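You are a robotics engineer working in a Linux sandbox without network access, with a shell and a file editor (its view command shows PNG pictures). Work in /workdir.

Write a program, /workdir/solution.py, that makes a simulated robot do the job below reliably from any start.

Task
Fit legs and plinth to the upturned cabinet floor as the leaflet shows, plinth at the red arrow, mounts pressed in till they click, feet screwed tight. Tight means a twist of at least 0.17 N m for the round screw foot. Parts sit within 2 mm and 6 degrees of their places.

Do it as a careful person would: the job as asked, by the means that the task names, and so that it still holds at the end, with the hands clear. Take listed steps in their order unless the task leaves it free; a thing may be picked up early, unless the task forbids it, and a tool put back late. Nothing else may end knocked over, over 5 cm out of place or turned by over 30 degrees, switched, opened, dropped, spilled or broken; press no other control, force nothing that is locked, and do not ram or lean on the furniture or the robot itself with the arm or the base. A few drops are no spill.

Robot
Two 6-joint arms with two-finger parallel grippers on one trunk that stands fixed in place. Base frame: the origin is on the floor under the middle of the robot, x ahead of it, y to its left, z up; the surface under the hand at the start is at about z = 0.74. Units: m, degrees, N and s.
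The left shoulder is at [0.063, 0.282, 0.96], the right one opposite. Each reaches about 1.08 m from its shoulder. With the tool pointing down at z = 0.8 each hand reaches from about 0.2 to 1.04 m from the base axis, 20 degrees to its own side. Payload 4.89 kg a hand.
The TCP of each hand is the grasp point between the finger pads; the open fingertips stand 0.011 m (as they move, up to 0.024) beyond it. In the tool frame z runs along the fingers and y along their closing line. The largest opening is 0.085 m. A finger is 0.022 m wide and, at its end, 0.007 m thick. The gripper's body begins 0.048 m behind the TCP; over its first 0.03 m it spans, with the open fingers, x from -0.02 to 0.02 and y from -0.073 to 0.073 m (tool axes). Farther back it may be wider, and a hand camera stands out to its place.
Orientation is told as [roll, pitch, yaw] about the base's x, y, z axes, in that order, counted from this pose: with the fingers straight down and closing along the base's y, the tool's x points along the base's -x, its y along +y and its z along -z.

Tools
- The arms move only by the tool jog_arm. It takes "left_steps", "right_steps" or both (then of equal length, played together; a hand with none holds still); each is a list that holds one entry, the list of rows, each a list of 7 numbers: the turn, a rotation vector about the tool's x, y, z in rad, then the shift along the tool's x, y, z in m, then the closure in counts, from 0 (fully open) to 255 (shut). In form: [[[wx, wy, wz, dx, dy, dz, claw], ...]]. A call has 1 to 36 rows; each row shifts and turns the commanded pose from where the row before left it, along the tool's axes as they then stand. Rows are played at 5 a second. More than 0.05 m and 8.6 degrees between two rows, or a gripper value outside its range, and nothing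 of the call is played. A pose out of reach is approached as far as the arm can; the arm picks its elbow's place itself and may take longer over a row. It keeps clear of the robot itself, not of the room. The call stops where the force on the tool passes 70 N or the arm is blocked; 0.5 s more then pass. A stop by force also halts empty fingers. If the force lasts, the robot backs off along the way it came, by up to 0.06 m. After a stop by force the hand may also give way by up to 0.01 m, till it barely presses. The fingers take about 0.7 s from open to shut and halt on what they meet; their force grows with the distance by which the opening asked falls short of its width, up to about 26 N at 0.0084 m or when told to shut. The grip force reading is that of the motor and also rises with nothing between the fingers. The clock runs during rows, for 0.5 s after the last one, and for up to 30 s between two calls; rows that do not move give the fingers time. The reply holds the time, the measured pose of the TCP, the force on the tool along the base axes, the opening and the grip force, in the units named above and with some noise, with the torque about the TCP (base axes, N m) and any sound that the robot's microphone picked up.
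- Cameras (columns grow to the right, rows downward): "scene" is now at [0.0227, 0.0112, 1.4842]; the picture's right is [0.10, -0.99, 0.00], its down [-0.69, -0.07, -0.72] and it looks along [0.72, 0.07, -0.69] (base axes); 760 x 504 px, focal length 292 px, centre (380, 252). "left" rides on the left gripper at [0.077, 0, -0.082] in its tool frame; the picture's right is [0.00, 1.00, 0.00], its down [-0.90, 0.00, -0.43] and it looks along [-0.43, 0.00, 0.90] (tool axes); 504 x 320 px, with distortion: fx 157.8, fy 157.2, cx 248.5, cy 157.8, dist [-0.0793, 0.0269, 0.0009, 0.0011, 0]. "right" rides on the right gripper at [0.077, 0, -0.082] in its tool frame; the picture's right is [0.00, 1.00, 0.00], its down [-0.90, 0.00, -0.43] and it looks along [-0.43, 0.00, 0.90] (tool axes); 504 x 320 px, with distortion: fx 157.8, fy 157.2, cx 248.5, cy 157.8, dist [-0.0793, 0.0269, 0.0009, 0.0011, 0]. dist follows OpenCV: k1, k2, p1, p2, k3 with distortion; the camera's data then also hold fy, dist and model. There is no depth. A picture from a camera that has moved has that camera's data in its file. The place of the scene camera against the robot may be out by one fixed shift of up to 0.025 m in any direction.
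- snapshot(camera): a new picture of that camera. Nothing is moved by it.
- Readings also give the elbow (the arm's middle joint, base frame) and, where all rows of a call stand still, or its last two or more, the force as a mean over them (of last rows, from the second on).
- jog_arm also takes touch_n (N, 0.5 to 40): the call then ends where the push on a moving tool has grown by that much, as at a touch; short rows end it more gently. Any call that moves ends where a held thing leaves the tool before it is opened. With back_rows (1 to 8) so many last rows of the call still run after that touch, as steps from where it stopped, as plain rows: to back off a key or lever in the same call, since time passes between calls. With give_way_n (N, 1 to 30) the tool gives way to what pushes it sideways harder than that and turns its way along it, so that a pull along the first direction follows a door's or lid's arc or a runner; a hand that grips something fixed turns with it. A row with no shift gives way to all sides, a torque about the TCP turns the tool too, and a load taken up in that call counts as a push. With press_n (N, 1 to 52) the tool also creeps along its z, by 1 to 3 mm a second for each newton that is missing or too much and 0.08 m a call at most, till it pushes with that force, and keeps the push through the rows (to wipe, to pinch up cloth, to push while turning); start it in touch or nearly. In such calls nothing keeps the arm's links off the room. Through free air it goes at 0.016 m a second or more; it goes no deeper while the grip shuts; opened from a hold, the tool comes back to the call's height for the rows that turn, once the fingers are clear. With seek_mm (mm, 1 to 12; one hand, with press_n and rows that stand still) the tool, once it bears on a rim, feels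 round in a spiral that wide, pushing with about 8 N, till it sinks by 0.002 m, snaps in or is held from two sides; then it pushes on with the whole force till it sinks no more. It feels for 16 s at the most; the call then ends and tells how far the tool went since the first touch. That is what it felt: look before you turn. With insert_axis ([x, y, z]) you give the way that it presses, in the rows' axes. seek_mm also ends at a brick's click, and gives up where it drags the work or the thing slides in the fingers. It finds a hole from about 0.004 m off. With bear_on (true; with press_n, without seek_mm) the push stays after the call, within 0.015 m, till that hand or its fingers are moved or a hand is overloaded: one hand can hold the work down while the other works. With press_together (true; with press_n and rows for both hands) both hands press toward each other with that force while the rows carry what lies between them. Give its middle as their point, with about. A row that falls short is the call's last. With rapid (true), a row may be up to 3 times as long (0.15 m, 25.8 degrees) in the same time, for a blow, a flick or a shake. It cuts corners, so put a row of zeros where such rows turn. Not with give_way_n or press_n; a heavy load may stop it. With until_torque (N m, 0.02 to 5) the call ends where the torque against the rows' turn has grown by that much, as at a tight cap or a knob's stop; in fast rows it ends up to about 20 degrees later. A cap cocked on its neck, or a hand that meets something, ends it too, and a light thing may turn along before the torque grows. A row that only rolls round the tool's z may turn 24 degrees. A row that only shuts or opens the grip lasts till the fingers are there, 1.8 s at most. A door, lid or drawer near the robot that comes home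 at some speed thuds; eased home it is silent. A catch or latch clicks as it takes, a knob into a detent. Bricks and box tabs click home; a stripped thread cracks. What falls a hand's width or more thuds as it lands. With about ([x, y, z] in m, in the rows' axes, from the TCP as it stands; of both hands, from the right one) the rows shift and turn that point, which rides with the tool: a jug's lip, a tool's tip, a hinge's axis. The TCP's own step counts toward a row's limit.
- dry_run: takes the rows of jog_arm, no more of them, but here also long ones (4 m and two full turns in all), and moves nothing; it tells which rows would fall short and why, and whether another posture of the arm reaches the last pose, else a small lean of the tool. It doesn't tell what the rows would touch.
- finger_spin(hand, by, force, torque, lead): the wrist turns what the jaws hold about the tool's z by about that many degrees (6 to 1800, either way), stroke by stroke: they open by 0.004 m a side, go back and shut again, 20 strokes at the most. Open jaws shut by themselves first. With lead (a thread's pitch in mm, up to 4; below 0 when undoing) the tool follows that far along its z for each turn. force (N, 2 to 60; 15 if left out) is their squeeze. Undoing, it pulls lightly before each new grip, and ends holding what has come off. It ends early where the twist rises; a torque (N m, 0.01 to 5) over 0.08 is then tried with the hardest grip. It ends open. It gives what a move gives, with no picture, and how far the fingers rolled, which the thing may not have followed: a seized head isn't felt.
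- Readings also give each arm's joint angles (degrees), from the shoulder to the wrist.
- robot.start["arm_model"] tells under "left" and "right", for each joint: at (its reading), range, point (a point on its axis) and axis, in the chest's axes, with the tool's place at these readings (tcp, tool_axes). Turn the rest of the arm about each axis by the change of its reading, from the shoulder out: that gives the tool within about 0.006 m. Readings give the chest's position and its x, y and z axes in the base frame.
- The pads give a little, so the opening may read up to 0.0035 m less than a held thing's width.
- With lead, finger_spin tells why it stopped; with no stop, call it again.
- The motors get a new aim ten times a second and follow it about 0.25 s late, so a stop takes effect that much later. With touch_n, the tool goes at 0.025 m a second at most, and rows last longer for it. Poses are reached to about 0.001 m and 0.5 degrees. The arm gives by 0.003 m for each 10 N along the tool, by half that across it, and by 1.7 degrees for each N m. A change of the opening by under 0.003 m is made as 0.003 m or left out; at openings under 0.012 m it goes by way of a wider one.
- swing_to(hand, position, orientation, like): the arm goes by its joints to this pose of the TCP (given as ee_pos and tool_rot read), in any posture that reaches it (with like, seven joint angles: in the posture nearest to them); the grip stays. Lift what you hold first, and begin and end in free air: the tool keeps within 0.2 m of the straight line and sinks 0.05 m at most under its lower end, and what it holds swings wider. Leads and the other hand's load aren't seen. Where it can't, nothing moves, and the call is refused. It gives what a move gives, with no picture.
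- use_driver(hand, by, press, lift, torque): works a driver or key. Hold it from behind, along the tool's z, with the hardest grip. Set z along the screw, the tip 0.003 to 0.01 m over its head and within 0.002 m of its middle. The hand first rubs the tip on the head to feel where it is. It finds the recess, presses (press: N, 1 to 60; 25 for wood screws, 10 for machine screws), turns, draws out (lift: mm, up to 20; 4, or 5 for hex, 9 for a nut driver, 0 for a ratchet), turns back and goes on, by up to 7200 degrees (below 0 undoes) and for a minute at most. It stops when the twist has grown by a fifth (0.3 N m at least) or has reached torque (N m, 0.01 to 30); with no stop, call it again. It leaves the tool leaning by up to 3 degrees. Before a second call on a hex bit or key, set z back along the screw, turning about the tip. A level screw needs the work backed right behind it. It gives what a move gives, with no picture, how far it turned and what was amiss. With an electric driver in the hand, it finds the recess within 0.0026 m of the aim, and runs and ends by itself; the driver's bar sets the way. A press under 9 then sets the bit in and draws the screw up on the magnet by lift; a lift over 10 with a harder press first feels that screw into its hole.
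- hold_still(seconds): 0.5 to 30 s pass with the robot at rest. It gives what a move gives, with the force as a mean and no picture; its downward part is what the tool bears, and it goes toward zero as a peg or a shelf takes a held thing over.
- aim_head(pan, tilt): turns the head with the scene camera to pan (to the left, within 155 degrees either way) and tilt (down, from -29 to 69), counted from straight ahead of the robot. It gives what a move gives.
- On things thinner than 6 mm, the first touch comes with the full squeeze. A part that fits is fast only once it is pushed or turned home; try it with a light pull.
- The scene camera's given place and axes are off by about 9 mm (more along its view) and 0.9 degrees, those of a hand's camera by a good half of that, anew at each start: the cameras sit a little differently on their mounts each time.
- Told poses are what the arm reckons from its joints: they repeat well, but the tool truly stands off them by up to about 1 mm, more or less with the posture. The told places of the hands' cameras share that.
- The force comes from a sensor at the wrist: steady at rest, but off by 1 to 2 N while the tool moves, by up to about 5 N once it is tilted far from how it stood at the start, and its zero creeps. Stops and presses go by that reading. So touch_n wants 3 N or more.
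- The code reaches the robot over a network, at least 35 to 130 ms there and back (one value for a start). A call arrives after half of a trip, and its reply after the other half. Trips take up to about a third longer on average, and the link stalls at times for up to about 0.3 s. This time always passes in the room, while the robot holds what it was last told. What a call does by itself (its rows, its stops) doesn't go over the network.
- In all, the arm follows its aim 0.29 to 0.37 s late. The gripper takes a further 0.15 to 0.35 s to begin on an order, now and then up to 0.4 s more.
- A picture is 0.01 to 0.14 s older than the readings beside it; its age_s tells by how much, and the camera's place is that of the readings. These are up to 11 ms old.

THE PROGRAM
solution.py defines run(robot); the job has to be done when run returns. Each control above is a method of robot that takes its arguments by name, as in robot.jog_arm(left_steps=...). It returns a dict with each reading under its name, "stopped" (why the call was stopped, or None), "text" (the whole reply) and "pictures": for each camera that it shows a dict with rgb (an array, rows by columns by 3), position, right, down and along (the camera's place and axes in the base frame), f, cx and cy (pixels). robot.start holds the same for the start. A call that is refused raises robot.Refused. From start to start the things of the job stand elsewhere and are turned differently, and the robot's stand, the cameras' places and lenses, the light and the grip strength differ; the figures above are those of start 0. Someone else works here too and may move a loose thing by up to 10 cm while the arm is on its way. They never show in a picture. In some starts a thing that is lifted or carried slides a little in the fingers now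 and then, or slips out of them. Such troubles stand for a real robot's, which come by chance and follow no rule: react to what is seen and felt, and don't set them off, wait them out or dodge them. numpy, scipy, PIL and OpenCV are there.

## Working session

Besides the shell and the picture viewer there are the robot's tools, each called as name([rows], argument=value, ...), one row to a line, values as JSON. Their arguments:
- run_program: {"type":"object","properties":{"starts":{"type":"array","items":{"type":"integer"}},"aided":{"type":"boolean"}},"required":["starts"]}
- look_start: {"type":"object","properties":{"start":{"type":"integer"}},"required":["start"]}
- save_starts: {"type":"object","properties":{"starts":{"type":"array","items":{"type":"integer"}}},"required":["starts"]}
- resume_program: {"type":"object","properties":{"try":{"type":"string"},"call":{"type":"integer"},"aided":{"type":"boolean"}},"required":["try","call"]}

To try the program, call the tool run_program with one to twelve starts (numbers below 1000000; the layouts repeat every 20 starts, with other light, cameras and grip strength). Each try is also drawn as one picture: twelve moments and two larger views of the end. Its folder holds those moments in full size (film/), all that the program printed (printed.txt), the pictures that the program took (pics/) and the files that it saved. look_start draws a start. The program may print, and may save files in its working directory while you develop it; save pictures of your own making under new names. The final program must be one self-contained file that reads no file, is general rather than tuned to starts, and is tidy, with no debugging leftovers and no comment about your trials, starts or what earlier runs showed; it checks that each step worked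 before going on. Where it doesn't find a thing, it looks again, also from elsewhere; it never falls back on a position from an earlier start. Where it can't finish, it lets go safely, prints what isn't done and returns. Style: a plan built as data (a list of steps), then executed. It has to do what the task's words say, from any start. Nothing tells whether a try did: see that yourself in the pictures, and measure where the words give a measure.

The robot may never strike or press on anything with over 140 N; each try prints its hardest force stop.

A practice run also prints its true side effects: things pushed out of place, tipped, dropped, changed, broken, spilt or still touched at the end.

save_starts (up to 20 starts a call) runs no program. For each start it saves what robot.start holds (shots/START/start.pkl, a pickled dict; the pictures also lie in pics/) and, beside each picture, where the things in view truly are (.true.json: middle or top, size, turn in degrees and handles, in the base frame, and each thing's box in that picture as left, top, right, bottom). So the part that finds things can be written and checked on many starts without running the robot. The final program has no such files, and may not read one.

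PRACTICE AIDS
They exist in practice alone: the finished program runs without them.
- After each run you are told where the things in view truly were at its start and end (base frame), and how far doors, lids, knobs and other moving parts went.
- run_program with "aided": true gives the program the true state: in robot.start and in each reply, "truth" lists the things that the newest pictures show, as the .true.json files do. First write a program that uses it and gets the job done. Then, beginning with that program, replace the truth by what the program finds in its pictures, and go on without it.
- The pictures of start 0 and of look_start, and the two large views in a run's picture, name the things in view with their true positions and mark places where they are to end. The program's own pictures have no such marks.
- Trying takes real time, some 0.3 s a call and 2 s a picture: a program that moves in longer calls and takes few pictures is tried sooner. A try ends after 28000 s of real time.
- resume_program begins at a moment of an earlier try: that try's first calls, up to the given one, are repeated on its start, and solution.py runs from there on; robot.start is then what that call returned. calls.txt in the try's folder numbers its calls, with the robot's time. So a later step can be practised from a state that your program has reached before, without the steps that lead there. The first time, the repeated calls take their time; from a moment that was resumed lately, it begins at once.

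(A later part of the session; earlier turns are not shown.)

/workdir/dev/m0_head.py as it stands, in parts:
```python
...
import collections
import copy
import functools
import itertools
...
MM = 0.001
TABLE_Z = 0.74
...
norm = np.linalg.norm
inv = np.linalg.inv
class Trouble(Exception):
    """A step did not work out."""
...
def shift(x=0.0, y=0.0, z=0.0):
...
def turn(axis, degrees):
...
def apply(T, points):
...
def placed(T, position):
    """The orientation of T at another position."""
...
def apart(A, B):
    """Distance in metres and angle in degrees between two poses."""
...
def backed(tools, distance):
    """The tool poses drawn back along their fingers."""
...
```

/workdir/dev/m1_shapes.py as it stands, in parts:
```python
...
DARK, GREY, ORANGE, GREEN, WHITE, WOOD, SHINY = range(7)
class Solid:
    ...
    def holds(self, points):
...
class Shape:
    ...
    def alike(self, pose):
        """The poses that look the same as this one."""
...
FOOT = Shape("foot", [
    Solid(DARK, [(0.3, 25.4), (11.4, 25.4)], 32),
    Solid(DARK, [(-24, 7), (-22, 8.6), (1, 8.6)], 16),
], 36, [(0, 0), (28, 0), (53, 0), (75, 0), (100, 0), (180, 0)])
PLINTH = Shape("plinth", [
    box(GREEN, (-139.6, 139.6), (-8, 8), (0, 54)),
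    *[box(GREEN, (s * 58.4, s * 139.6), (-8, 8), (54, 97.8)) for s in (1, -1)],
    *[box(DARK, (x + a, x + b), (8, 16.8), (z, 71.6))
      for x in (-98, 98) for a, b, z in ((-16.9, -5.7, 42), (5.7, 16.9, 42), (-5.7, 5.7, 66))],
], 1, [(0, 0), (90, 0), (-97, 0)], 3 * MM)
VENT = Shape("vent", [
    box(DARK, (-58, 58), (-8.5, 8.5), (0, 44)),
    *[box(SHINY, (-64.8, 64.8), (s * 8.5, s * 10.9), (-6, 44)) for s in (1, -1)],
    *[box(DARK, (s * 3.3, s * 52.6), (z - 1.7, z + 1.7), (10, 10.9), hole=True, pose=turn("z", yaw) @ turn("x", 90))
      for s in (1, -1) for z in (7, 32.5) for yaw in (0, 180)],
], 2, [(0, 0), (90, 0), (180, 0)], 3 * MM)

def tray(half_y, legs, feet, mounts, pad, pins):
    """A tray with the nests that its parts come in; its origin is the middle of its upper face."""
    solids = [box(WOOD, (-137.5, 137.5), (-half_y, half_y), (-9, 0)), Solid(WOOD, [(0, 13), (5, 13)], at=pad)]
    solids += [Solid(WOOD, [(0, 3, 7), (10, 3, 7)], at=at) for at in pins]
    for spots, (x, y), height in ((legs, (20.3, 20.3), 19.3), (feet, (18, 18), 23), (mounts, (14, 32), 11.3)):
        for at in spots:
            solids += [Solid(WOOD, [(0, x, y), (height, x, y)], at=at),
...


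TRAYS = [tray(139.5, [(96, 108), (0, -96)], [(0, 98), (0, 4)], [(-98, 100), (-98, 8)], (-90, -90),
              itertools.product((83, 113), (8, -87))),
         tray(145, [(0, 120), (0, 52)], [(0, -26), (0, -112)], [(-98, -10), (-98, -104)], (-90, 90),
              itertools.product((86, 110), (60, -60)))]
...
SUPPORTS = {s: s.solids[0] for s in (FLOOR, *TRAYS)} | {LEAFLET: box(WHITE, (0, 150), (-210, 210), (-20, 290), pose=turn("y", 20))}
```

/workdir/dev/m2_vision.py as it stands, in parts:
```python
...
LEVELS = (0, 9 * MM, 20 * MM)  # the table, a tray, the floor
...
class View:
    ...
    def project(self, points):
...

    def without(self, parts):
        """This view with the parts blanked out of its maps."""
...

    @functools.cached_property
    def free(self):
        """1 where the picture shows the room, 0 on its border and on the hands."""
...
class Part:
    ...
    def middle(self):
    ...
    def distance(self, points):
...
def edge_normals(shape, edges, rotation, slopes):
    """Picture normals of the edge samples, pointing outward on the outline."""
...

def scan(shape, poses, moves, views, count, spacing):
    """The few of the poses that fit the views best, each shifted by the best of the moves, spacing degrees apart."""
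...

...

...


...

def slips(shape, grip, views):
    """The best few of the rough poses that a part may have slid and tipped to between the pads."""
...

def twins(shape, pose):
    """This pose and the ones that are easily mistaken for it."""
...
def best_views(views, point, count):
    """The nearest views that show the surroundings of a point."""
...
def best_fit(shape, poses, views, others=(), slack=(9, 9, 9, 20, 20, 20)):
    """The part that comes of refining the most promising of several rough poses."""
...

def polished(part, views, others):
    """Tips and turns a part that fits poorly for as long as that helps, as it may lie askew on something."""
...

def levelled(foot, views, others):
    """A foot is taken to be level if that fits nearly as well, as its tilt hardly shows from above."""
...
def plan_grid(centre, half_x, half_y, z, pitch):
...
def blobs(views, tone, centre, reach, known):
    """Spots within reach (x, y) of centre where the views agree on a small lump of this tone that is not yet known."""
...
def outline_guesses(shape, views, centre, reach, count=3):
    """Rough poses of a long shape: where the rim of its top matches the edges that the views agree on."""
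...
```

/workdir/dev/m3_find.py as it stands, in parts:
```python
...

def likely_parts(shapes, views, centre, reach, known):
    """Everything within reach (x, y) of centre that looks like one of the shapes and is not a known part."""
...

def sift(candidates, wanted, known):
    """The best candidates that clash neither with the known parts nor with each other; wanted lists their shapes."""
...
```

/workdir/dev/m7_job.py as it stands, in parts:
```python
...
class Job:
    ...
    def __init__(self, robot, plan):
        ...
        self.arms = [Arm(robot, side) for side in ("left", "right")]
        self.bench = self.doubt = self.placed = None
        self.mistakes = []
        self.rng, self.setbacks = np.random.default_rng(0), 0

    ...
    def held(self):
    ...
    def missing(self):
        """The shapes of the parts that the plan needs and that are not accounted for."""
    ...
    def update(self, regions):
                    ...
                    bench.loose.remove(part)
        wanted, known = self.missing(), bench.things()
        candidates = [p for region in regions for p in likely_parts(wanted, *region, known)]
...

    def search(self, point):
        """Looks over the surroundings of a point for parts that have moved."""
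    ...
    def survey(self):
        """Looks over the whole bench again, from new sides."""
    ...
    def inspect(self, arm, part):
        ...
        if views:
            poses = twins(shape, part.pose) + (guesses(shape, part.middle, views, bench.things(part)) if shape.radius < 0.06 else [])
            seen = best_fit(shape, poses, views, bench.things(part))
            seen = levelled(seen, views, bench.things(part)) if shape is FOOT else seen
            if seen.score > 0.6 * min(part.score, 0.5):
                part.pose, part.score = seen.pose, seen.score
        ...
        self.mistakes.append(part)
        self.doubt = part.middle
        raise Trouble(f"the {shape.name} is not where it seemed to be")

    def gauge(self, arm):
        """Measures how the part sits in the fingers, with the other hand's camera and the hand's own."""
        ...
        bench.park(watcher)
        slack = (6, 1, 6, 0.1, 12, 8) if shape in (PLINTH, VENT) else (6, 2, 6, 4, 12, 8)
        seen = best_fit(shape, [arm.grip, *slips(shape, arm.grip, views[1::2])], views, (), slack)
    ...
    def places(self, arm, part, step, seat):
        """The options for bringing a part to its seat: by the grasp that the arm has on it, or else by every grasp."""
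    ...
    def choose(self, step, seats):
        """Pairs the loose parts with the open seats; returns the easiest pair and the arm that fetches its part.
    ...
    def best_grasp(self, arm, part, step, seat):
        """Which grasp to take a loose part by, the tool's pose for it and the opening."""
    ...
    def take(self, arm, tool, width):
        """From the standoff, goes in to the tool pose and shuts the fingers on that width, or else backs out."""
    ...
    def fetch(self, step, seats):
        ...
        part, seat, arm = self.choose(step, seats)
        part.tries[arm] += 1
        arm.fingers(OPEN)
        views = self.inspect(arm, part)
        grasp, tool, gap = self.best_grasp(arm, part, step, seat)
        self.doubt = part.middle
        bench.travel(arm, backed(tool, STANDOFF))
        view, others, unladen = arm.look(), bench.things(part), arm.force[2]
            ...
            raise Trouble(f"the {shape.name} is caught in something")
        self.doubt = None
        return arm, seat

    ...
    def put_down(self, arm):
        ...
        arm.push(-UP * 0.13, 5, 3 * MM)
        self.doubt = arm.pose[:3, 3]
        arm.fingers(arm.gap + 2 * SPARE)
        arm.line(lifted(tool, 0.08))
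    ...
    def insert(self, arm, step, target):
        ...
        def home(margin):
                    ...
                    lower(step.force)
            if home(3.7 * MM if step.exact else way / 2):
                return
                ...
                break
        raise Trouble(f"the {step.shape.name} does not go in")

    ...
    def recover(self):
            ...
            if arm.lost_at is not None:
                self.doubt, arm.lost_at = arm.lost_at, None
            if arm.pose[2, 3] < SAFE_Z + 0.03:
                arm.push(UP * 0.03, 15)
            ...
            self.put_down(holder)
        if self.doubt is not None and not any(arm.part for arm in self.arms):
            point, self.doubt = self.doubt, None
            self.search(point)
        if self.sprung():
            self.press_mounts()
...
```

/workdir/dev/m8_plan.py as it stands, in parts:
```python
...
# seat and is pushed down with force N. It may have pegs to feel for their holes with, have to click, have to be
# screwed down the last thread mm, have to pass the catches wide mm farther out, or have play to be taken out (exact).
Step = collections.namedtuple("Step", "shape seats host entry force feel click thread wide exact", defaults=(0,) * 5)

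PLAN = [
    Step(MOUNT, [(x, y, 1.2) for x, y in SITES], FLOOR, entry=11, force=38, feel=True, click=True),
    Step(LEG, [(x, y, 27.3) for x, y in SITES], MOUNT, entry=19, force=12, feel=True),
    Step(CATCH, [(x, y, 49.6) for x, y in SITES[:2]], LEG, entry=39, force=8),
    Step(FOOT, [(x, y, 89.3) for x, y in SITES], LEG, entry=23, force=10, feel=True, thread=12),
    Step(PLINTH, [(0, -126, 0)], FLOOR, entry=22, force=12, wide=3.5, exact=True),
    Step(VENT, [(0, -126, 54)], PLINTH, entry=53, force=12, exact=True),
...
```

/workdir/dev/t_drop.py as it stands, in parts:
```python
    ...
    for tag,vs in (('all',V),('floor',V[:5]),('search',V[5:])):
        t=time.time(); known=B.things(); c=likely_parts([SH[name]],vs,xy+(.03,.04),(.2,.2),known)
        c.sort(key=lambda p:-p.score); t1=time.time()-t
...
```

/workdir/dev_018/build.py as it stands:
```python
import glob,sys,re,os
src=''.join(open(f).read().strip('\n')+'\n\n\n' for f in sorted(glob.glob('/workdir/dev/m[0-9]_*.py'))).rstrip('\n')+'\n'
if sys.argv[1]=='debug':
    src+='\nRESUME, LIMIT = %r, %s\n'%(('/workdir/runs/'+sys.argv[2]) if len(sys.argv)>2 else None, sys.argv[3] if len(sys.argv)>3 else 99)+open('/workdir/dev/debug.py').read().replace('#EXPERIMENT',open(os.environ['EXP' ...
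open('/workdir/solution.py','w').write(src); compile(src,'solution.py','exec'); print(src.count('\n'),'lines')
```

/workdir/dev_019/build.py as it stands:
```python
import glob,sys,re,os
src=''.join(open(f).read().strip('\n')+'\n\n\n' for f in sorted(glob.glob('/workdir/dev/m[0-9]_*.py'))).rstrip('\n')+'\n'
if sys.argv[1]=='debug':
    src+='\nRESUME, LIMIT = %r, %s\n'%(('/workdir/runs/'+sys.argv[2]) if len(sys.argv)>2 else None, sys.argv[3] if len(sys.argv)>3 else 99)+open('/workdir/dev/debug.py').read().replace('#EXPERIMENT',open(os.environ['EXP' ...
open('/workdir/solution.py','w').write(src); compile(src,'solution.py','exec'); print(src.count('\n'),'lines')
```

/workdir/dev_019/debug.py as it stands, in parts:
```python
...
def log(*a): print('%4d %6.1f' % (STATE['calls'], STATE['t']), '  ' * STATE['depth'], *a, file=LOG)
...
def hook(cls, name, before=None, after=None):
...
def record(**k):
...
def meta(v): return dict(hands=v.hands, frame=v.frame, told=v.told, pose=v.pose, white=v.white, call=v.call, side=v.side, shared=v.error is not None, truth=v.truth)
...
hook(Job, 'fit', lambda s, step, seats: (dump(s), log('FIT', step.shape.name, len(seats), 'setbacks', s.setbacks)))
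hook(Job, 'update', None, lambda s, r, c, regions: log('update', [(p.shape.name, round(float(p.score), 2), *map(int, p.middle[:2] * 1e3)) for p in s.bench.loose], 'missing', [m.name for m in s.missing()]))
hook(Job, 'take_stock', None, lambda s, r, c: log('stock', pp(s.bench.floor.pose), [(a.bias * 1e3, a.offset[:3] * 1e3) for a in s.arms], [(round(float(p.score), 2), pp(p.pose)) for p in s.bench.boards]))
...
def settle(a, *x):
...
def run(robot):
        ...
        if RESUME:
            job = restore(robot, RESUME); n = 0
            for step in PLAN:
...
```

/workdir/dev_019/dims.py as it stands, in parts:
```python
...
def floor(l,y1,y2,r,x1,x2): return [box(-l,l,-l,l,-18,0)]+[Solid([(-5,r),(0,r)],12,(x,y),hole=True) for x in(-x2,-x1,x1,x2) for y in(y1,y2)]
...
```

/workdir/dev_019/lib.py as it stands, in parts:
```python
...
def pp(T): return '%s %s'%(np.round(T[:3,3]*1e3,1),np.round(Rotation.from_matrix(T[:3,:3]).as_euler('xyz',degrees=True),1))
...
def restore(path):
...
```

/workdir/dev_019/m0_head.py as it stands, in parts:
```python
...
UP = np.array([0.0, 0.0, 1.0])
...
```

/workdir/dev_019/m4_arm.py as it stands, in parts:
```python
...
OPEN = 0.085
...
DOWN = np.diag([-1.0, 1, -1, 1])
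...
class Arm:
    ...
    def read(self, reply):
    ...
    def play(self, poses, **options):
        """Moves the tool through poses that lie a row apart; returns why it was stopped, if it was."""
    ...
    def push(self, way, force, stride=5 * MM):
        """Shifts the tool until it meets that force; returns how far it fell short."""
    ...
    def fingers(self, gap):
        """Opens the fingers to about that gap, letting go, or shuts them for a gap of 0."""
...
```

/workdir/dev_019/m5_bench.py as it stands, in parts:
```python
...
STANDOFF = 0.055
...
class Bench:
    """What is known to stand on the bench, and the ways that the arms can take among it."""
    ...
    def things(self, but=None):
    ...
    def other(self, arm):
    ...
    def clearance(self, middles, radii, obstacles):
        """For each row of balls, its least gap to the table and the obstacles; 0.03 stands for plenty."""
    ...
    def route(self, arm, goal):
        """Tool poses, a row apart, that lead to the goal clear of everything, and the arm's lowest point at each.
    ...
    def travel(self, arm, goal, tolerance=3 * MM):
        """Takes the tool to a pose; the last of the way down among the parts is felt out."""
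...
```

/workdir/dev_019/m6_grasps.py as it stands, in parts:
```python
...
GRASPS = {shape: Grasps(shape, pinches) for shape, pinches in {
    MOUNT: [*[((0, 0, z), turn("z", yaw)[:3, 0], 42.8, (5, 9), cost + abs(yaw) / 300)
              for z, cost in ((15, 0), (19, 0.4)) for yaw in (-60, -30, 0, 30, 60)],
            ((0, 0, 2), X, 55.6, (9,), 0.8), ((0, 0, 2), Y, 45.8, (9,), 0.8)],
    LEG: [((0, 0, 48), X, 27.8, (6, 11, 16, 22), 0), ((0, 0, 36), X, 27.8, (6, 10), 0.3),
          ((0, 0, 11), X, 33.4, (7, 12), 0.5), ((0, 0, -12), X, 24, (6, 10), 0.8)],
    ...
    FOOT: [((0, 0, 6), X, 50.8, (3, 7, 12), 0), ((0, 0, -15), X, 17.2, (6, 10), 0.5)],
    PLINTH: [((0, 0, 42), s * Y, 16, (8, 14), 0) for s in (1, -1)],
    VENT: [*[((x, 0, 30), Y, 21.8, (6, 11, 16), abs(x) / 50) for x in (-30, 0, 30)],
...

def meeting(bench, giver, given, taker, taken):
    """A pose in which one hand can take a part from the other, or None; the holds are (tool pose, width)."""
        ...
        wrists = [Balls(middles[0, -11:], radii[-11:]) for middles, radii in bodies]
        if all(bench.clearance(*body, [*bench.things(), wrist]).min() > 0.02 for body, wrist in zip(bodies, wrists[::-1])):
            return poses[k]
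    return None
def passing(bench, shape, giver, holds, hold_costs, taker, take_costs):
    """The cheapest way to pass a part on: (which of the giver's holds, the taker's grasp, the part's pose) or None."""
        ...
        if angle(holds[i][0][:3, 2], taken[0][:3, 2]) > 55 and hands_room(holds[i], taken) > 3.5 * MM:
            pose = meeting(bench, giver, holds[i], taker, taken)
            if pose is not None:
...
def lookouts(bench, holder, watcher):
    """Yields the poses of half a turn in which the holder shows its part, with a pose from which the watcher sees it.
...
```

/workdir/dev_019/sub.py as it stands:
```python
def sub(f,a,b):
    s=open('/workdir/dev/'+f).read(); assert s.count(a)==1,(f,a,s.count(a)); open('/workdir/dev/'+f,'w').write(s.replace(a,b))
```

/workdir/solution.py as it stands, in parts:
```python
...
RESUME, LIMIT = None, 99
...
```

```bash
cd /workdir; cat > /tmp/e.py <<'E'
from sub import sub
import re
def cut(f,a,b,new=''):
    s=open('/workdir/dev/'+f).read(); i=s.index(a); j=s.index(b,i); open('/workdir/dev/'+f,'w').write(s[:i]+new+s[j:])
cut('m2_vision.py','    def without(self, parts):','    @functools.cached_property\n    def free')
sub('m0_head.py','import copy\n','')
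cut('m2_vision.py','def scan(','def slips(','''def promise(shape, poses, moves, view):
    """A quick measure of how well each pose, shifted by each move, fits a view."""
    def lookup(maps, points, nudge=0.0, layer=0):
        index = view.index(view.project(points @ R + origins[:, None]) + nudge) + layer * len(view.free)
        return maps.take(index.astype(np.int32)[..., None] + offsets, mode="clip")

    R, origins = poses[:, :3, :3].transpose(0, 2, 1), poses[:, :3, 3]
    eyes = (R @ (view.eye - origins)[..., None])[..., 0]
    edges, outline, skin = map(np.array, zip(*map(shape.rough_aspect, eyes)))
    slopes = view.slopes((shape.middle @ R + origins).mean(0))[1]
    offsets = np.round(moves @ slopes).astype(np.int32) @ np.array([1, view.size[0]], np.int32)
    phases = (edge_normals(shape, edges, R, slopes) @ (1, -1j)).astype(np.complex64) ** 2
    inside = lookup(view.tones, shape.skin[skin], 0, shape.skin_tones[skin]).mean(1, np.float32)
    outside = lookup(view.tones, shape.points[outline], 3 * edge_normals(shape, outline, R, slopes), shape.tone).mean(1, np.float32)
    return (phases[:, None] @ lookup(view.grain, shape.points[edges]))[:, 0].real / edges.shape[1] + (0.5 * inside - 0.2 * outside) / 255


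def scan(shape, poses, moves, views, count, spacing):
    """The few of the poses that fit the views best, each shifted by the best of the moves, spacing degrees apart."""
    scores = np.vstack([sum(promise(shape, batch, moves, view) for view in views)
                        for batch in np.array_split(poses, len(poses) // 300 + 1)])
    found = []
    for k in np.argsort(-scores.max(1))[:10 * count]:
        pose = shift(*moves[scores[k].argmax()]) @ poses[k]
        if len(found) < count and all(apart(pose, twin)[1] > spacing for p in found for twin in shape.alike(p)):
            found.append(pose)
    return found


def headroom(points, others):
    """How far points stay clear of the table, the floor, the trays and the leaflet."""
    gaps = [SUPPORTS[p.shape].distance(apply(inv(p.pose), points)) for p in others if p.shape in SUPPORTS]
    return np.min([points[..., 2] - TABLE_Z, *gaps], 0)


def guesses(shape, spot, views, others, spread=12 * MM, count=4):
    """The best few of many rough poses near a spot: each way of resting, at every heading, on each level there."""
    turns = [turn("z", yaw) @ rest for rest in shape.rests
             for yaw in np.arange(0, 360 / shape.symmetry if abs(rest[2, 2]) > 0.99 else 360, 15)]
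    poses = [placed(T, np.r_[(spot - apply(T, shape.middle))[:2], TABLE_Z - apply(T, shape.corners)[:, 2].min()]) for T in turns]
    levels = [z for z in LEVELS if headroom(plan_grid(spot, 0.02, 0.02, TABLE_Z + z + 4 * MM, 0.013), others).max() > 0]
    steps = np.linspace(-spread, spread, 7)
    return scan(shape, np.array(poses), np.array(list(itertools.product(steps, steps, levels or LEVELS))), views, count, 20)


def tumbles(part, views):
    """The best few of many rough poses near a part: turned any way at all, or for a long one, tipped and rolled."""
    shape, rng = part.shape, np.random.default_rng(0)
    if shape in LONG:
        askew = Rotation.from_euler("xyz", rng.uniform(-1, 1, (2500, 3)) * (40, *[3 / shape.radius] * 2) * rng.random((2500, 3)), True)
    else:
        askew = Rotation.random(2000, rng)
    poses = np.tile(part.pose, (len(askew), 1, 1))
    poses[:, :3, :3] = part.pose[:3, :3] @ askew.as_matrix()
    poses[:, :3, 3] = part.middle - poses[:, :3, :3] @ shape.middle
    steps = np.linspace(-18, 18, 7) * MM
    return scan(shape, poses, np.array(list(itertools.product(steps, steps, 1.3 * steps + 8 * MM))), views, 12, 4 if shape in LONG else 20)


''')
cut('m2_vision.py','def polished(','def levelled(','''def second_thought(part, views, others):
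    """A part that fits poorly may lie askew on something."""
    for _ in range(3):
        better = part if part.score > 0.45 else best_fit(part.shape, tumbles(part, views), views, others)
        if better.score < 1.15 * part.score:
            break
        part = better
    return part


''')
sub('m1_shapes.py','''

def tray(''','''
LONG = (PLINTH, VENT)


def tray(''')
cut('m3_find.py','def likely_parts(','def sift(','''def likely_parts(shapes, views, centre, reach, known, thorough):
    """Everything within reach (x, y) of centre that looks like one of the shapes and is not a known part."""
    found = []
    for shape in (s for s in LONG if s in shapes):
        for pose in outline_guesses(shape, views, centre, reach, 5):
            found.append(best_fit(shape, twins(shape, pose), best_views(views, pose[:3, 3], 6), known))
    for tone, count in ((DARK, 14), (GREY, 8), (ORANGE, 3)):
        small = [s for s in dict.fromkeys(shapes) if s.tone == tone and s not in LONG]
        spots = [spot for spot in (blobs(views, tone, centre, reach, known) if small else [])
                 if all(p.shape in TRAYS or p.distance(spot) > 6 * MM for p in known)]
        for spot, shape in itertools.product(spots[:count], small):
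            near = best_views(views, spot, 4)
            if len(near) > 1:
                found.append(best_fit(shape, guesses(shape, spot, near, known, 18 * MM, 3), near, known))
    return [second_thought(p, near, known) if thorough and len(near := best_views(views, p.middle, 4)) > 1 else p for p in found]


''')
cut('m7_job.py','        wanted, known = self.missing(), bench.things()','    def search(','''        doubtful = [p for p in bench.loose if p.score < 0.36 or p.tries.total() > 2]
        bench.loose = [p for p in bench.loose if p not in doubtful]
        for thorough in (True,) if len(self.missing()) < 6 else (False, True):
            wanted, known = self.missing(), bench.things()
            candidates = [p for region in regions for p in likely_parts(wanted, *region, known, thorough)]
            for part, mistake in itertools.product(candidates, self.mistakes):
                if part.shape is mistake.shape and norm(part.middle - mistake.middle) < 0.025:
                    part.score *= 0.8
            bench.loose += sift(doubtful + candidates, wanted, known)

''')
sub('m7_job.py','''            poses = twins(shape, part.pose) + (guesses(shape, part.middle, views, bench.things(part)) if shape.radius < 0.06 else [])
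            seen = best_fit(shape, poses, views, bench.things(part))
            seen = levelled(seen, views, bench.things(part)) if shape is FOOT else seen
''','''            others = bench.things(part)
            poses = twins(shape, part.pose) + ([] if shape in LONG else guesses(shape, part.middle, views, others))
            seen = second_thought(best_fit(shape, poses, views, others), views, others)
            seen = levelled(seen, views, others) if shape is FOOT else seen
''')
sub('m7_job.py','if shape in (PLINTH, VENT) else','if shape in LONG else')
E
dev/py /tmp/e.py; python3 --version; sed -i 's/c=likely_parts(\[SH\[name\]\],vs,xy+(.03,.04),(.2,.2),known)/c=likely_parts([SH[name]],vs,xy+(.03,.04),(.2,.2),known,True)/; s/q=hit and polished.*/q=None/' dev/t_drop.py
(dev/py /workdir/dev/t_drop.py 0 2 > /tmp/o0 2>&1 & dev/py /workdir/dev/t_drop.py 1 2 > /tmp/o1 2>&1; wait); cat /tmp/o0 /tmp/o1
```

```text
Python 3.13.15
018_start124 leg all 9 hit 0.54 [782.8  42.8 776.1] [89.3 -0.6 16.9] pol None false [] 0.4s 0.0s
018_start124 leg floor 5 hit 0.55 [782.8  42.6 776.9] [88.7 -0.8 16.6] pol None false [] 0.2s 0.0s
018_start124 leg search 4 hit 0.63 [782.4  43.1 776.9] [90.1 -0.7 17.6] pol None false 0.14 [732.9 282.  773.5] 1.1s 0.0s
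018_start128 mount all 9 hit 0.64 [ 711.5 -137.5  772.3] [27.8 -1.4 74.5] pol None false 0.20 [553.4  64.9 781.2] 11.0s 0.0s
018_start128 mount floor 5 hit 0.59 [ 711.6 -137.3  772.5] [ -27.9    1.8 -105.5] pol None false 0.24 [ 571.5 -165.7  778.8] 3.0s 0.0s
018_start128 mount search 4 hit 0.66 [ 711.4 -137.8  772.1] [27.7 -0.1 74.4] pol None false 0.34 [ 877.7 -135.3  766. ] 10.2s 0.0s
019_start130 leg all 9 hit 0.47 [ 846.6 -120.7  777.2] [ 90.5  -0.2 160.7] pol None false 0.55 [ 870.8 -232.4  789.7] 7.7s 0.0s
019_start130 leg floor 5 hit 0.42 [ 847.2 -121.   777.9] [-109.2   88.6  -38.1] pol None false 0.41 [ 871.5 -232.8  789.8] 16.5s 0.0s
019_start130 leg search 4 hit 0.54 [ 846.3 -120.8  777.3] [ 90.5   0.2 160.6] pol None false 0.56 [ 870.7 -232.2  789.8] 11.1s 0.0s
019_start136 catch all 9 hit 0.56 [746.5 -30.6 760.1] [   1.2   -0.4 -143.7] pol None false 0.11 [694.3 -21.3 788.4] 5.3s 0.0s
019_start136 catch floor 5 hit 0.56 [746.5 -30.6 760.2] [   1.1   -0.4 -143.6] pol None false 0.07 [692.6 -18.9 790.7] 3.2s 0.0s
019_start136 catch search 4 hit 0.52 [746.8 -30.5 760.2] [   1.5    0.4 -144.2] pol None false 0.06 [697.4 -25.2 786.8] 1.8s 0.0s
019_start137 mount all 9 hit 0.51 [ 771.8 -130.1  787.5] [-166.3   64.4   92. ] pol None false 0.54 [674.2 106.8 778.4] 16.6s 0.0s
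019_start137 mount floor 5 hit 0.52 [ 772.4 -130.1  788.3] [-157.7   62.2   96. ] pol None false 0.62 [674.3 106.7 779. ] 8.6s 0.0s
019_start137 mount search 4 hit 0.53 [ 771.9 -130.1  787.6] [-165.5   64.1   93. ] pol None false 0.55 [672.5 106.1 778.4] 5.0s 0.0s
019_start137 mount all 9 hit 0.49 [693.  -33.2 782.8] [80.4 -0.2 -8.3] pol None false 0.18 [574.8 -78.2 779.5] 16.5s 0.0s
019_start137 mount floor 5 hit 0.49 [692.9 -33.  782.8] [80.7  0.6 -8.3] pol None false 0.21 [ 567.3 -203.5  765.1] 6.4s 0.0s
019_start137 mount search 4 hit 0.56 [692.8 -33.4 782.7] [80.5 -0.7 -7.5] pol None false 0.25 [553.2  -1.9 760.8] 5.4s 0.0s
018_start124 leg all 9 hit 0.66 [774.4 -96.6 777.1] [  89.8   -0.1 -134.9] pol None false 0.09 [ 713.9 -263.8  754.9] 2.2s 0.0s
018_start124 leg floor 5 hit 0.66 [774.4 -96.6 777.1] [  89.8   -0.1 -134.9] pol None false 0.21 [ 661.2 -128.5  753.6] 6.7s 0.0s
018_start124 leg search 4 hit 0.61 [774.3 -96.9 777. ] [  90.     0.  -135.3] pol None false [] 0.2s 0.0s
018_start128 leg all 9 hit 0.66 [944.9 162.8 757.7] [ 90.3   0.9 130.7] pol None false 0.07 [793.  205.2 782.2] 1.9s 0.0s
018_start128 leg floor 5 hit 0.57 [945.9 163.5 756. ] [ 89.3   0.7 130.8] pol None false 0.06 [792.8 209.  769.9] 1.8s 0.0s
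018_start128 leg search 4 hit 0.66 [944.9 162.8 757.7] [ 90.3   0.9 130.7] pol None false [] 0.2s 0.0s
019_start136 leg all 9 hit 0.58 [ 765.1 -181.9  769.2] [ 91.8  27.2 -92.8] pol None false 0.18 [539.6  14.  841. ] 3.0s 0.0s
019_start136 leg floor 5 hit 0.44 [ 764.8 -182.7  768.3] [-91.2 -27.2  86. ] pol None false 0.25 [ 771.8 -355.8  779.7] 7.4s 0.0s
019_start136 leg search 4 hit 0.58 [ 765.1 -181.8  769.1] [ 91.5  27.  -92.9] pol None false 0.06 [ 577.9 -130.3  801.1] 0.4s 0.0s
019_start136 catch all 9 hit 0.37 [786.7 137.9 756.8] [  5.8  11.9 131.1] pol None false 0.13 [697.8 -19.9 791.2] 5.4s 0.0s
019_start136 catch floor 5 hit 0.47 [785.8 138.1 756.2] [  6.8  11.1 131.2] pol None false 0.13 [697.8 -19.9 791.2] 3.2s 0.0s
019_start136 catch search 4 hit 0.39 [787.2 137.9 756.2] [  6.1  12.  131.1] pol None false 0.10 [684.3 -24.7 750.8] 5.4s 0.0s
019_start137 mount all 9 hit 0.47 [ 836.3 -149.1  774. ] [166.5  13.5  40. ] pol None false 0.62 [673.5 107.3 777.5] 18.6s 0.0s
019_start137 mount floor 5 hit 0.50 [ 835.4 -150.1  773.7] [166.8  11.7  39.8] pol None false 0.64 [674.2 106.8 778.9] 13.2s 0.0s
019_start137 mount search 4 hit 0.51 [ 836.4 -149.1  774.2] [166.2  13.5  40.1] pol None false 0.59 [673.  107.  777.5] 3.7s 0.0s
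```

```bash
cd /workdir; cat >> dev/sub.py <<'E'
def cut(f,a,b,new=''):
    s=open('/workdir/dev/'+f).read(); i=s.index(a); j=s.index(b,i); open('/workdir/dev/'+f,'w').write(s[:i]+new+s[j:])
E
cat > /tmp/e.py <<'E'
from sub import *
J='m7_job.py'
sub(J,'''        self.bench = self.doubt = self.placed = None
        self.mistakes = []
''','''        self.bench = self.placed = None
        self.doubts, self.mistakes = [], []
''')
sub(J,'''        self.doubt = part.middle
        raise Trouble(f"the {shape.name} is not where''','''        raise Trouble(f"the {shape.name} is not where''')
sub(J,'''        part.tries[arm] += 1
''','''        part.tries[arm] += 1
        self.doubts = [part.middle]
''')
sub(J,'''        self.doubt = part.middle
        bench.travel(arm, backed(tool, STANDOFF))''','''        bench.travel(arm, backed(tool, STANDOFF))''')
sub(J,'''        self.doubt = None
        return arm, seat''','''        self.doubts = []
        return arm, seat''')
sub(J,'''        self.doubt = arm.pose[:3, 3]
''','''        self.doubts.append(arm.pose[:3, 3])
''')
sub(J,'''        raise Trouble(f"the {step.shape.name} does not go in")''','''        self.doubts.append(target[:3, 3])
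        raise Trouble(f"the {step.shape.name} does not go in")''')
sub(J,'home(3.7 * MM if step.exact else way / 2)','home(8 * MM if step.exact else way / 2)')
sub(J,'''                self.doubt, arm.lost_at = arm.lost_at, None
''','''                self.doubts, arm.lost_at = [*self.doubts, arm.lost_at], None
''')
sub(J,'''        if self.doubt is not None and not any(arm.part for arm in self.arms):
            point, self.doubt = self.doubt, None
            self.search(point)
''','''        if self.doubts and not self.held():
            while self.doubts:
                point = self.doubts.pop()
                self.doubts = [p for p in self.doubts if norm((p - point)[:2]) > 0.08]
                self.search(point)
            if self.missing() or self.setbacks % 4 == 0:
                self.survey()
''')
sub(J,'''        for _ in range(3):
            self.gauge(arm)
''','''        for passes in range(3):
            if step.gauge or passes or self.setbacks:
                self.gauge(arm)
''')
P='m8_plan.py'
sub(P,'''# screwed down the last thread mm, have to pass the catches wide mm farther out, or have play to be taken out (exact).
Step = collections.namedtuple("Step", "shape seats host entry force feel click thread wide exact", defaults=(0,) * 5)''',
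'''# screwed down the last thread mm, have to pass the catches wide mm farther out, or have play to be taken out (exact).
# All but the plinth fit so closely that they are gauged in the fingers first.
Step = collections.namedtuple("Step", "shape seats host entry force gauge feel click thread wide exact", defaults=(True, 0, 0, 0, 0, 0))''')
sub(P,'force=12, wide=3.5','force=12, gauge=False, wide=3.5')
G='m6_grasps.py'
sub(G,'''    PLINTH: [((0, 0, 42), s * Y, 16, (8, 14), 0) for s in (1, -1)],''','''    PLINTH: [*[((x, 0, 42), s * Y, 16, (8, 14), abs(x) / 12) for x in (-18, 0, 18) for s in (1, -1)],
             *[((x, 0, 27), s * Z, 54, (4, 6), 0.5) for x in (-30, 30) for s in (1, -1)]],''')
sub(G,'def meeting(bench, giver,','def meeting(bench, shape, giver,')
sub(G,'meeting(bench, giver, holds[i]','meeting(bench, shape, giver, holds[i]')
sub(G,'''        if all(bench.clearance(*body, [*bench.things(), wrist]).min() > 0.02 for body, wrist in zip(bodies, wrists[::-1])):
''','''        checks = (*bodies[0], wrists[1:]), (*bodies[1], wrists[:1]), (apply(poses[k], shape.corners)[None], 0, wrists)
        if all(bench.clearance(middles, radii, bench.things() + near).min() > 0.02 for middles, radii, near in checks):
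''')
E
dev/py /tmp/e.py; grep -n 'doubt\b' dev/m7_job.py dev/debug.py; ls runs/019_start135/state_* runs/019_start138/state_*; grep 'FIT plinth' runs/019_*/log.txt
cat > /tmp/a.py <<'E'
from lib import *
for st in ('019_start135/state_1004','019_start138/state_1174'):
    st=max(f for f in glob.glob('/workdir/runs/'+st.split('/')[0]+'/state_*') if int(f[-8:-4])<=int(st[-4:])+3)[14:-4]
    J=restore(st); B=J.bench; step=PLAN[4]; print(st,pp(B.floor.pose),len(GRASPS[PLINTH].costs))
    part=next(p for p in B.loose if p.shape is PLINTH)
    rng=np.random.default_rng(1)
    for k in range(8):
        rest=PLINTH.rests[1+k%2]; T=turn('z',rng.uniform(0,360))@rest
        part.pose=placed(T,np.r_[B.floor.pose[0,3]+rng.uniform(-.1,.1),B.floor.pose[1,3]+rng.choice([-1,1])*rng.uniform(.3,.4),TABLE_Z+.009-apply(T,PLINTH.corners)[:,2].min()])
        save=B.boards; B.boards=B.boards[:1]; t=time.time()
        p,seat,arm=J.choose(step,list(step.seats))
        try:
            g,tool,gap=J.best_grasp(arm,part,step,seat)
            arm.part,arm.grip,arm.gap=part,inv(GRASPS[PLINTH].tools[g]),.054
            on=J.places(B.other(arm),part,step,seat).costs
            f=passing(B,PLINTH,arm,[(inv(arm.grip),arm.gap)],[0],B.other(arm),on)
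            print(pp(part.pose),arm.side,'grasp',pp(GRASPS[PLINTH].tools[g]@DOWN),'pass',f and (pp(GRASPS[PLINTH].tools[f[1]]@DOWN),pp(f[2])),'lookouts',len(list(itertools.islice(lookouts(B,arm,B.other(arm)),3))),'%.1fs'%(time.time()-t))
        except Trouble as e: print(pp(part.pose),e)
        arm.part=None; B.boards=save
E
dev/py /tmp/a.py
```

```text
runs/019_start135/state_0069.pkl
runs/019_start135/state_0115.pkl
runs/019_start135/state_0163.pkl
runs/019_start135/state_0217.pkl
runs/019_start135/state_0268.pkl
runs/019_start135/state_0320.pkl
runs/019_start135/state_0370.pkl
runs/019_start135/state_0415.pkl
runs/019_start135/state_0465.pkl
runs/019_start135/state_0515.pkl
runs/019_start135/state_0565.pkl
runs/019_start135/state_0674.pkl
runs/019_start135/state_0784.pkl
runs/019_start135/state_0896.pkl
runs/019_start135/state_1005.pkl
runs/019_start135/state_1071.pkl
runs/019_start135/state_1140.pkl
runs/019_start138/state_0075.pkl
runs/019_start138/state_0125.pkl
runs/019_start138/state_0177.pkl
runs/019_start138/state_0228.pkl
runs/019_start138/state_0279.pkl
runs/019_start138/state_0335.pkl
runs/019_start138/state_0379.pkl
runs/019_start138/state_0432.pkl
runs/019_start138/state_0477.pkl
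runs/019_start138/state_0523.pkl
runs/019_start138/state_0607.pkl
runs/019_start138/state_0668.pkl
runs/019_start138/state_0770.pkl
runs/019_start138/state_0820.pkl
runs/019_start138/state_0935.pkl
runs/019_start138/state_1035.pkl
runs/019_start138/state_1175.pkl
runs/019_start138/state_1268.pkl
runs/019_start130/log.txt:1274 2406.9  FIT plinth 1 setbacks 0
runs/019_start130/log.txt:1341 2520.9  FIT plinth 1 setbacks 1
runs/019_start131/log.txt:1034 1874.4  FIT plinth 1 setbacks 0
runs/019_start131/log.txt:1089 1959.8  FIT plinth 1 setbacks 1
runs/019_start133/log.txt:1204 2039.4  FIT plinth 1 setbacks 0
runs/019_start134/log.txt:1194 2131.3  FIT plinth 1 setbacks 0
runs/019_start134/log.txt:1258 2220.9  FIT plinth 1 setbacks 1
runs/019_start135/log.txt:1005 1818.1  FIT plinth 1 setbacks 0
runs/019_start136/log.txt:1269 2212.1  FIT plinth 1 setbacks 0
runs/019_start138/log.txt:1175 2170.8  FIT plinth 1 setbacks 0
019_start135/state_1005 [683.7 132.7 760. ] [  0.    0.  -90.3] 258
[ 773.8 -262.2  757. ] [  90.     0.  -175.7] right grasp [-30.   14.3  27. ] [ 90.   0. 180.] pass ('[ 2.7  0.  52.1] [  0. -15. 180.]', '[683.7  66.3 885. ] [ 45.9 -10.2 144.3]') lookouts 3 0.5s
[ 668.3 -250.1  774.4] [-97.   -0.  112.3] right grasp [-31.7 -14.2  27. ] [-90.   0. 173.] pass ('[ 1.3  0.  52.4] [  0.  -7. 180.]', '[683.7  66.3 885. ] [-44.9   0.4 -15.1]') lookouts 3 0.5s
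[ 693.6 -242.7  757. ] [ 90.    0.  147.3] right grasp [30.  14.3 27. ] [ 90.   0. 180.] pass ('[-2.7  0.  52.1] [  0.  15. 180.]', '[683.7  66.3 885. ] [ 46.1  10.9 165.7]') lookouts 3 0.4s
[ 649.6 -246.2  774.4] [ -97.     0.  -166.3] right grasp [ 31.7 -14.2  27. ] [ -90.    0. -173.] pass ('[-1.3  0.  52.4] [  0.   7. 180.]', '[683.7  66.3 885. ] [-45.1   0.4 -34.9]') lookouts 3 0.4s
[674.4 473.  757. ] [ 90.    0.  109.2] left grasp [30.  14.3 27. ] [ 90.   0. 180.] pass ('[-2.7  0.  52.1] [  0.  15. 180.]', '[683.7  66.3 885. ] [46.1 10.9 10.7]') lookouts 3 0.4s
[ 636.1 -242.4  774.4] [-97.   -0.   73.2] right grasp [ 31.7 -14.2  27. ] [90.  0.  7.] pass ('[-1.3  0.  52.4] [  0.   7. 180.]', '[683.7  66.3 885. ] [-44.9  -0.4 -34.9]') lookouts 3 0.6s
[ 680.7 -263.5  757. ] [ 90.    0.  100.9] right grasp [-30.   14.3  27. ] [ 90.   0. 180.] pass ('[ 2.7  0.  52.1] [  0. -15. 180.]', '[683.7  66.3 885. ] [ 45.9 -10.2 144.3]') lookouts 3 0.5s
[691.9 460.4 774.4] [-97.    0.  -99.1] left grasp [-31.7 -14.2  27. ] [90.  0. -7.] pass ('[ 1.3  0.  52.4] [  0.  -7. 180.]', '[683.7  66.3 885. ] [-45.1  -0.4 164.9]') lookouts 3 0.4s
019_start138/state_1175 [666.5 -69.5 760. ] [  0.    0.  -93.1] 258
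[ 756.6 -464.3  757. ] [  90.     0.  -175.7] right grasp [-30.   14.3  27. ] [ 90.   0. 180.] pass ('[ 2.7  0.  52.1] [  0. -15. 180.]', '[596.5 -34.7 885. ] [ 45.9 -10.2 169.3]') lookouts 3 0.5s
[ 651.1 -452.2  774.4] [-97.   -0.  112.3] right grasp [-31.7 -14.2  27. ] [-90.   0. 173.] pass ('[ 1.3  0.  52.4] [  0.  -7. 180.]', '[666.5 -34.7 885. ] [-44.9   0.4 -15.1]') lookouts 3 0.5s
[ 676.4 -444.8  757. ] [ 90.    0.  147.3] right grasp [30.  14.3 27. ] [ 90.   0. 180.] pass ('[-2.7  0.  52.1] [  0.  15. 180.]', '[596.5 -34.7 885. ] [  46.1   10.9 -169.3]') lookouts 3 0.5s
[ 632.4 -448.3  774.4] [ -97.     0.  -166.3] right grasp [ 31.7 -14.2  27. ] [ -90.    0. -173.] pass ('[-1.3  0.  52.4] [  0.   7. 180.]', '[666.5 -34.7 885. ] [-45.1   0.4 -34.9]') lookouts 3 0.4s
[657.2 270.8 757. ] [ 90.    0.  109.2] left grasp [-30.   14.3  27. ] [ 90.   0. 180.] pass ('[ 2.7  0.  52.1] [  0. -15. 180.]', '[666.5 -34.7 885. ] [ 45.9 -10.2  14.3]') lookouts 3 0.5s
[ 618.9 -444.5  774.4] [-97.   -0.   73.2] right grasp [ 31.7 -14.2  27. ] [90.  0.  7.] pass ('[-1.3  0.  52.4] [  0.   7. 180.]', '[666.5 -34.7 885. ] [-44.9  -0.4  15.1]') lookouts 3 0.5s
[ 663.5 -465.6  757. ] [ 90.    0.  100.9] right grasp [30.  14.3 27. ] [ 90.   0. 180.] pass ('[-2.7  0.  52.1] [  0.  15. 180.]', '[596.5 -34.7 885. ] [  46.1   10.9 -169.3]') lookouts 3 0.4s
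[674.7 258.2 774.4] [-97.    0.  -99.1] left grasp [-33.7 -13.8  27. ] [-90.   0. 165.] pass ('[ 0.   0.  52.4] [  0.   0. 180.]', '[596.5 -34.7 885. ] [ -43.9   10.9 -169.3]') lookouts 3 0.5s
```

```bash
cd /workdir; cat > dev/x_drop.py <<'E'
import os
_rng = np.random.default_rng(int(os.getcwd().split('runs/')[-1].replace('_start', '')))
DROPS = dict(plinth=[3, 1.0], vent=[2, 0.5], mount=[0, 0], leg=[0, 0], catch=[0, 0], foot=[0, 0])
_travel = Bench.travel
def travel(self, arm, goal, tolerance=3 * MM):
    d = arm.part and DROPS[arm.part.shape.name]
    if d and d[0] and _rng.random() < d[1] and (found := self.route(arm, goal)) and len(found[0]) > 3:
        d[0] -= 1; part, g = arm.part, arm.gap
        arm.play(found[0][:_rng.integers(2, len(found[0]) + 1)]); arm.settle()
        log('INJECT', part.shape.name, pp(arm.pose @ arm.grip))
        arm.fingers(min(g + 0.025, OPEN)); arm.settle(1); arm.push(UP * 0.02, 9); arm.fingers(0); arm.part = part; arm.settle()
    return _travel(self, arm, goal, tolerance)
Bench.travel = travel
E
cat > /tmp/e.py <<'E'
from sub import *
sub('debug.py','''            job = restore(robot, RESUME); n = 0''','''            import os
            job = restore(robot, '/workdir/runs/' + next(r for r in RESUME.split(',') if r.split('/')[0].split('_')[1] == os.getcwd().split('_')[-1])); n = 0''')
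sub('build.py',"('/workdir/runs/'+sys.argv[2])","sys.argv[2]")
sub('debug.py','''hook(Job, 'update', None, lambda s, r, c, regions: log('update', [(p.shape.name, round(float(p.score), 2), *map(int, p.middle[:2] * 1e3)) for p in s.bench.loose], 'missing', [m.name for m in s.missing()]))''',
'''def updated(s, r, c, regions):
    T = {t['name'] + str(np.round(t['centre'], 2)): t for views, _, _ in regions for v in views for t in getattr(v, 'truth', [])}.values()
    known = s.bench.loose + s.bench.fitted + s.held()
    log('update', 'missing', [m.name for m in s.missing()], 'new', [(p.shape.name, round(float(p.score), 2), *map(int, p.middle * 1e3)) for p in s.bench.loose if p not in c], 'gone', [(p.shape.name, *map(int, p.middle * 1e3)) for p in c if p not in s.bench.loose],
        'UNSEEN', [(t['name'].split()[-1], np.array(t['centre']) * 1e3, t.get('tilt'), t.get('yaw')) for t in T if t['name'].split()[-1] in [x.shape.name for x in PLAN] and not any(t['name'].endswith(p.shape.name) and norm(p.middle - t['centre']) < .012 for p in known)])
    record(kind='update', things=things(s), before=[(p.shape.name, p.pose, p.score) for p in c], regions=[([meta(v) for v in views if hasattr(v, 'call')], centre, reach) for views, centre, reach in regions])
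hook(Job, 'update', lambda s, regions: list(s.bench.loose), updated)''')
E
dev/py /tmp/e.py; EXP=dev/x_drop.py python3 dev/build.py debug 019_start135/state_1005.pkl,019_start138/state_1175.pkl
```

```text
2168 lines
```

resume_program(try="019_start135", call=1005, aided=true)

```text
start 135: the program ran to its end; ended at 4055 s after 1393 calls; force stops 0; side effects: none; picture: runs/020_start135/film.png
truly, at the start (base frame, m): upturned cabinet floor middle [0.685, 0.13, 0.75], turned -90.0 degrees; square black leg middle [0.622, 0.373, 0.789], turned -79.0 degrees; square black leg middle [0.699, -0.073, 0.79], turned -94.0 degrees; square black leg middle [0.771, 0.548, 0.79], turned -90.0 degrees; square black leg middle [0.695, -0.14, 0.79], turned -94.0 degrees; orange plinth catch middle [0.522, 0.349, 0.754], turned -108.0 degrees; orange plinth catch middle [0.597, -0.096, 0.757], turned -94.0 degrees; green plinth middle [0.794, -0.199, 0.798], turned -94.0 degrees; silver plinth vent middle [0.773, 0.4, 0.774], turned -90.0 degrees; grey leg mount middle [0.519, 0.531, 0.761], turned 67.0 degrees; grey leg mount middle [0.511, 0.425, 0.758], turned -48.0 degrees; grey leg mount middle [0.593, -0.196, 0.768], turned -94.0 degrees; grey leg mount middle [0.624, -0.289, 0.767], turned 103.0 degrees; round screw foot middle [0.826, 0.464, 0.758], turned 96.0 degrees; round screw foot middle [0.701, 0.409, 0.767], turned 101.0 degrees; round screw foot middle [0.69, -0.218, 0.768], turned -94.0 degrees
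truly, at the end (base frame, m): upturned cabinet floor middle [0.685, 0.131, 0.75], turned -90.0 degrees; square black leg middle [0.607, 0.228, 0.808], turned -92.0 degrees; square black leg middle [0.607, 0.033, 0.808], turned -91.0 degrees; square black leg middle [0.777, 0.229, 0.808], turned -91.0 degrees; square black leg middle [0.777, 0.032, 0.808], turned -91.0 degrees; orange plinth catch middle [0.597, 0.033, 0.818], turned -91.0 degrees; orange plinth catch middle [0.597, 0.229, 0.818], turned -92.0 degrees; green plinth middle [0.76, 0.136, 0.772], turned -10.0 degrees; silver plinth vent middle [0.773, 0.4, 0.774], turned -90.0 degrees; grey leg mount middle [0.777, 0.033, 0.768], turned 90.0 degrees; grey leg mount middle [0.777, 0.229, 0.768], turned -90.0 degrees; grey leg mount middle [0.607, 0.033, 0.768], turned -90.0 degrees; grey leg mount middle [0.607, 0.229, 0.768], turned 90.0 degrees; round screw foot middle [0.777, 0.229, 0.843], turned -89.0 degrees; round screw foot middle [0.777, 0.032, 0.843], turned -98.0 degrees; round screw foot middle [0.607, 0.228, 0.843], turned 100.0 degrees
setback: the plinth slipped out of the fingers
setback: the plinth slipped out of the fingers
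setback: the plinth slipped out of the fingers
setback: no plinth is to be found
setback: no plinth is to be found
setback: no plinth is to be found
setback: no plinth is to be found
setback: no plinth is to be found
setback: no plinth is to be found
setback: no plinth is to be found
setback: no plinth is to be found
setback: no plinth is to be found
setback: no plinth is to be found
setback: no plinth is to be found
Traceback (most recent call last):
  File "solution.py", line 2164, in run
    seats.remove(job.persist(job.fit, step, seats)); print(step.shape.name, 'fitted'); n += 1
                 ~~~~~~~~~~~^^^^^^^^^^^^^^^^^^^^^^
  File "solution.py", line 1962, in persist
    raise Trouble("too many setbacks")
<run_path>.Trouble: too many setbacks
```

```bash
cd /workdir; grep -v 'push\|follow' runs/020_start135/log.txt | cut -c1-260 | head -60
```

```text
1005    0.0  FIT plinth 1 setbacks 0
1005    0.0      choose right [ 788.3 -197.9  748.4] [ -0.1  -0.1 -93.7] 0.55 (0, -126, 0)
1013 1831.8      inspect 0.56 [ 788.4 -197.3  749.1] [  0.    0.1 -93.7] moved 0.9 err [-1.3  1.4  0. ] tilt 0.1/0 yaw -94/-94.0
1013 1831.8      grasp [ 0.   0.  52.4] [  0.   0. 180.] tool [ 788.3 -197.3  801.6] [-0.  -0.1 86.3] gap 27
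1017 1839.7      take, last match 0.72 err [-1.4  1.5  0.6] tilt 0.1/0 yaw -94/-94.0
1023 1848.0      took [0.  0.3 0.1] [-0.2  0.2  0.1] F [ 0.8 -0.3 -0.4] T [0.12 0.07 0.01] gap 16.1 want 16.0
1025 1851.7    load plinth 3.60
1027 1855.0      INJECT plinth [ 774.8 -201.4  846.3] [ -0.1  -0.1 -93.8]
1032 1863.2      !! carry the plinth slipped out of the fingers
1032 1863.2  RECOVER
1054 1891.6    SEARCH
1067 1908.5      update missing ['plinth'] new [] gone [] UNSEEN [('plinth', array([ 781., -203.,  810.]), 0, -94.0)]
1067 1908.5    SURVEY
1138 2024.3      update missing [] new [('vent', 0.37, 774, 401, 772), ('plinth', 0.53, 779, -202, 809)] gone [('vent', 773, 400, 772)] UNSEEN []
1138 2024.3  FIT plinth 1 setbacks 1
1138 2024.3      choose right [ 775.6 -201.8  760.5] [  0.2  -0.1 -94.1] 0.53 (0, -126, 0)
1145 2063.9      inspect 0.59 [ 775.2 -201.1  760.9] [ -0.1   0.1 -94.2] moved 0.7 err [-1.3  1.5 -0.3] tilt 0.2/0 yaw -94/-94.0
1145 2063.9      grasp [ 0.   0.  52.4] [0. 0. 0.] tool [ 775.3 -201.2  813.3] [ -0.1   0.1 -94.2] gap 27
1149 2069.9      take, last match 0.73 err [-1.4  1.2 -0. ] tilt 0.2/0 yaw -94/-94.0
1152 2075.1      took [0.1 0.3 0.7] [-0.4  0.   0. ] F [ 0.3 -0.1 -0.4] T [0.11 0.04 0.05] gap 16.1 want 16.0
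1154 2078.8    load plinth 2.80
1156 2084.7        INJECT plinth [751.  -28.4 900.9] [14.  -1.   7.8]
1157 2086.3        >> jog_arm {} ['heard: thud']
1161 2093.1        !! gauge the plinth slipped out of the fingers
1161 2093.1  RECOVER
1180 2116.6    SEARCH
1193 2133.9      update missing [] new [('plinth', 0.6, 751, -70, 776)] gone [] UNSEEN []
1193 2133.9  FIT plinth 1 setbacks 2
1193 2133.9      choose right [751.3 -22.  772.3] [90.5  9.7 -0.9] 0.60 (0, -126, 0)
1200 2168.7      inspect 0.53 [751.3 -22.2 771.9] [90.4  9.6 -0.9] moved 0.4 err [-0.7  0.9 -0.2] tilt 90.4/90 yaw -1/-1.0
1200 2168.7      grasp [-33.7  13.8  27. ] [  90.    0. -165.] tool [719.9 -48.8 790.9] [ -0.4   5.4 179. ] gap 65
1206 2180.4      take, last match 0.60 err [-0.7  0.8  0. ] tilt 90.7/90 yaw -1/-1.0
1212 2189.3      took [-0.1 -0.1  0.5] [-0.1 -0.1 -0.2] F [-0.3 -0.8 -0.7] T [ 0.07 -0.2  -0.05] gap 54.1 want 54.0
1214 2193.1    load plinth 3.00
1216 2197.3        INJECT plinth [780.7 147.7 968. ] [119.7   4.6  -9.5]
1221 2205.5        !! gauge the plinth slipped out of the fingers
1221 2205.5  RECOVER
1239 2231.9    SEARCH
1254 2254.9      update missing ['plinth'] new [] gone [] UNSEEN [('plinth', array([760., 136., 772.]), 90, -10.0)]
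1254 2254.9    SURVEY
1320 2358.3      update missing ['plinth'] new [] gone [] UNSEEN [('plinth', array([760., 136., 772.]), 90, -10.0)]
1320 2358.3  FIT plinth 1 setbacks 3
1320 2358.3      SURVEY
1393 2479.7        update missing ['plinth'] new [] gone [] UNSEEN [('plinth', array([760., 136., 772.]), 90, -10.0)]
1393 2479.7      !! fetch no plinth is to be found
1393 2479.7  RECOVER
1414 2535.8  FIT plinth 1 setbacks 4
1414 2535.8      SURVEY
1492 2636.6        update missing ['plinth'] new [] gone [] UNSEEN [('plinth', array([760., 136., 772.]), 90, -10.0)]
1492 2636.6      !! fetch no plinth is to be found
1492 2636.6  RECOVER
1515 2695.1  FIT plinth 1 setbacks 5
1515 2695.1      SURVEY
1592 2790.8        update missing ['plinth'] new [] gone [] UNSEEN [('plinth', array([760., 136., 772.]), 90, -10.0)]
1592 2790.8      !! fetch no plinth is to be found
1592 2790.8  RECOVER
1615 2850.7  FIT plinth 1 setbacks 6
1615 2850.7      SURVEY
1698 2953.6        update missing ['plinth'] new [] gone [] UNSEEN [('plinth', array([760., 136., 772.]), 90, -10.0)]
1698 2953.6      !! fetch no plinth is to be found
```

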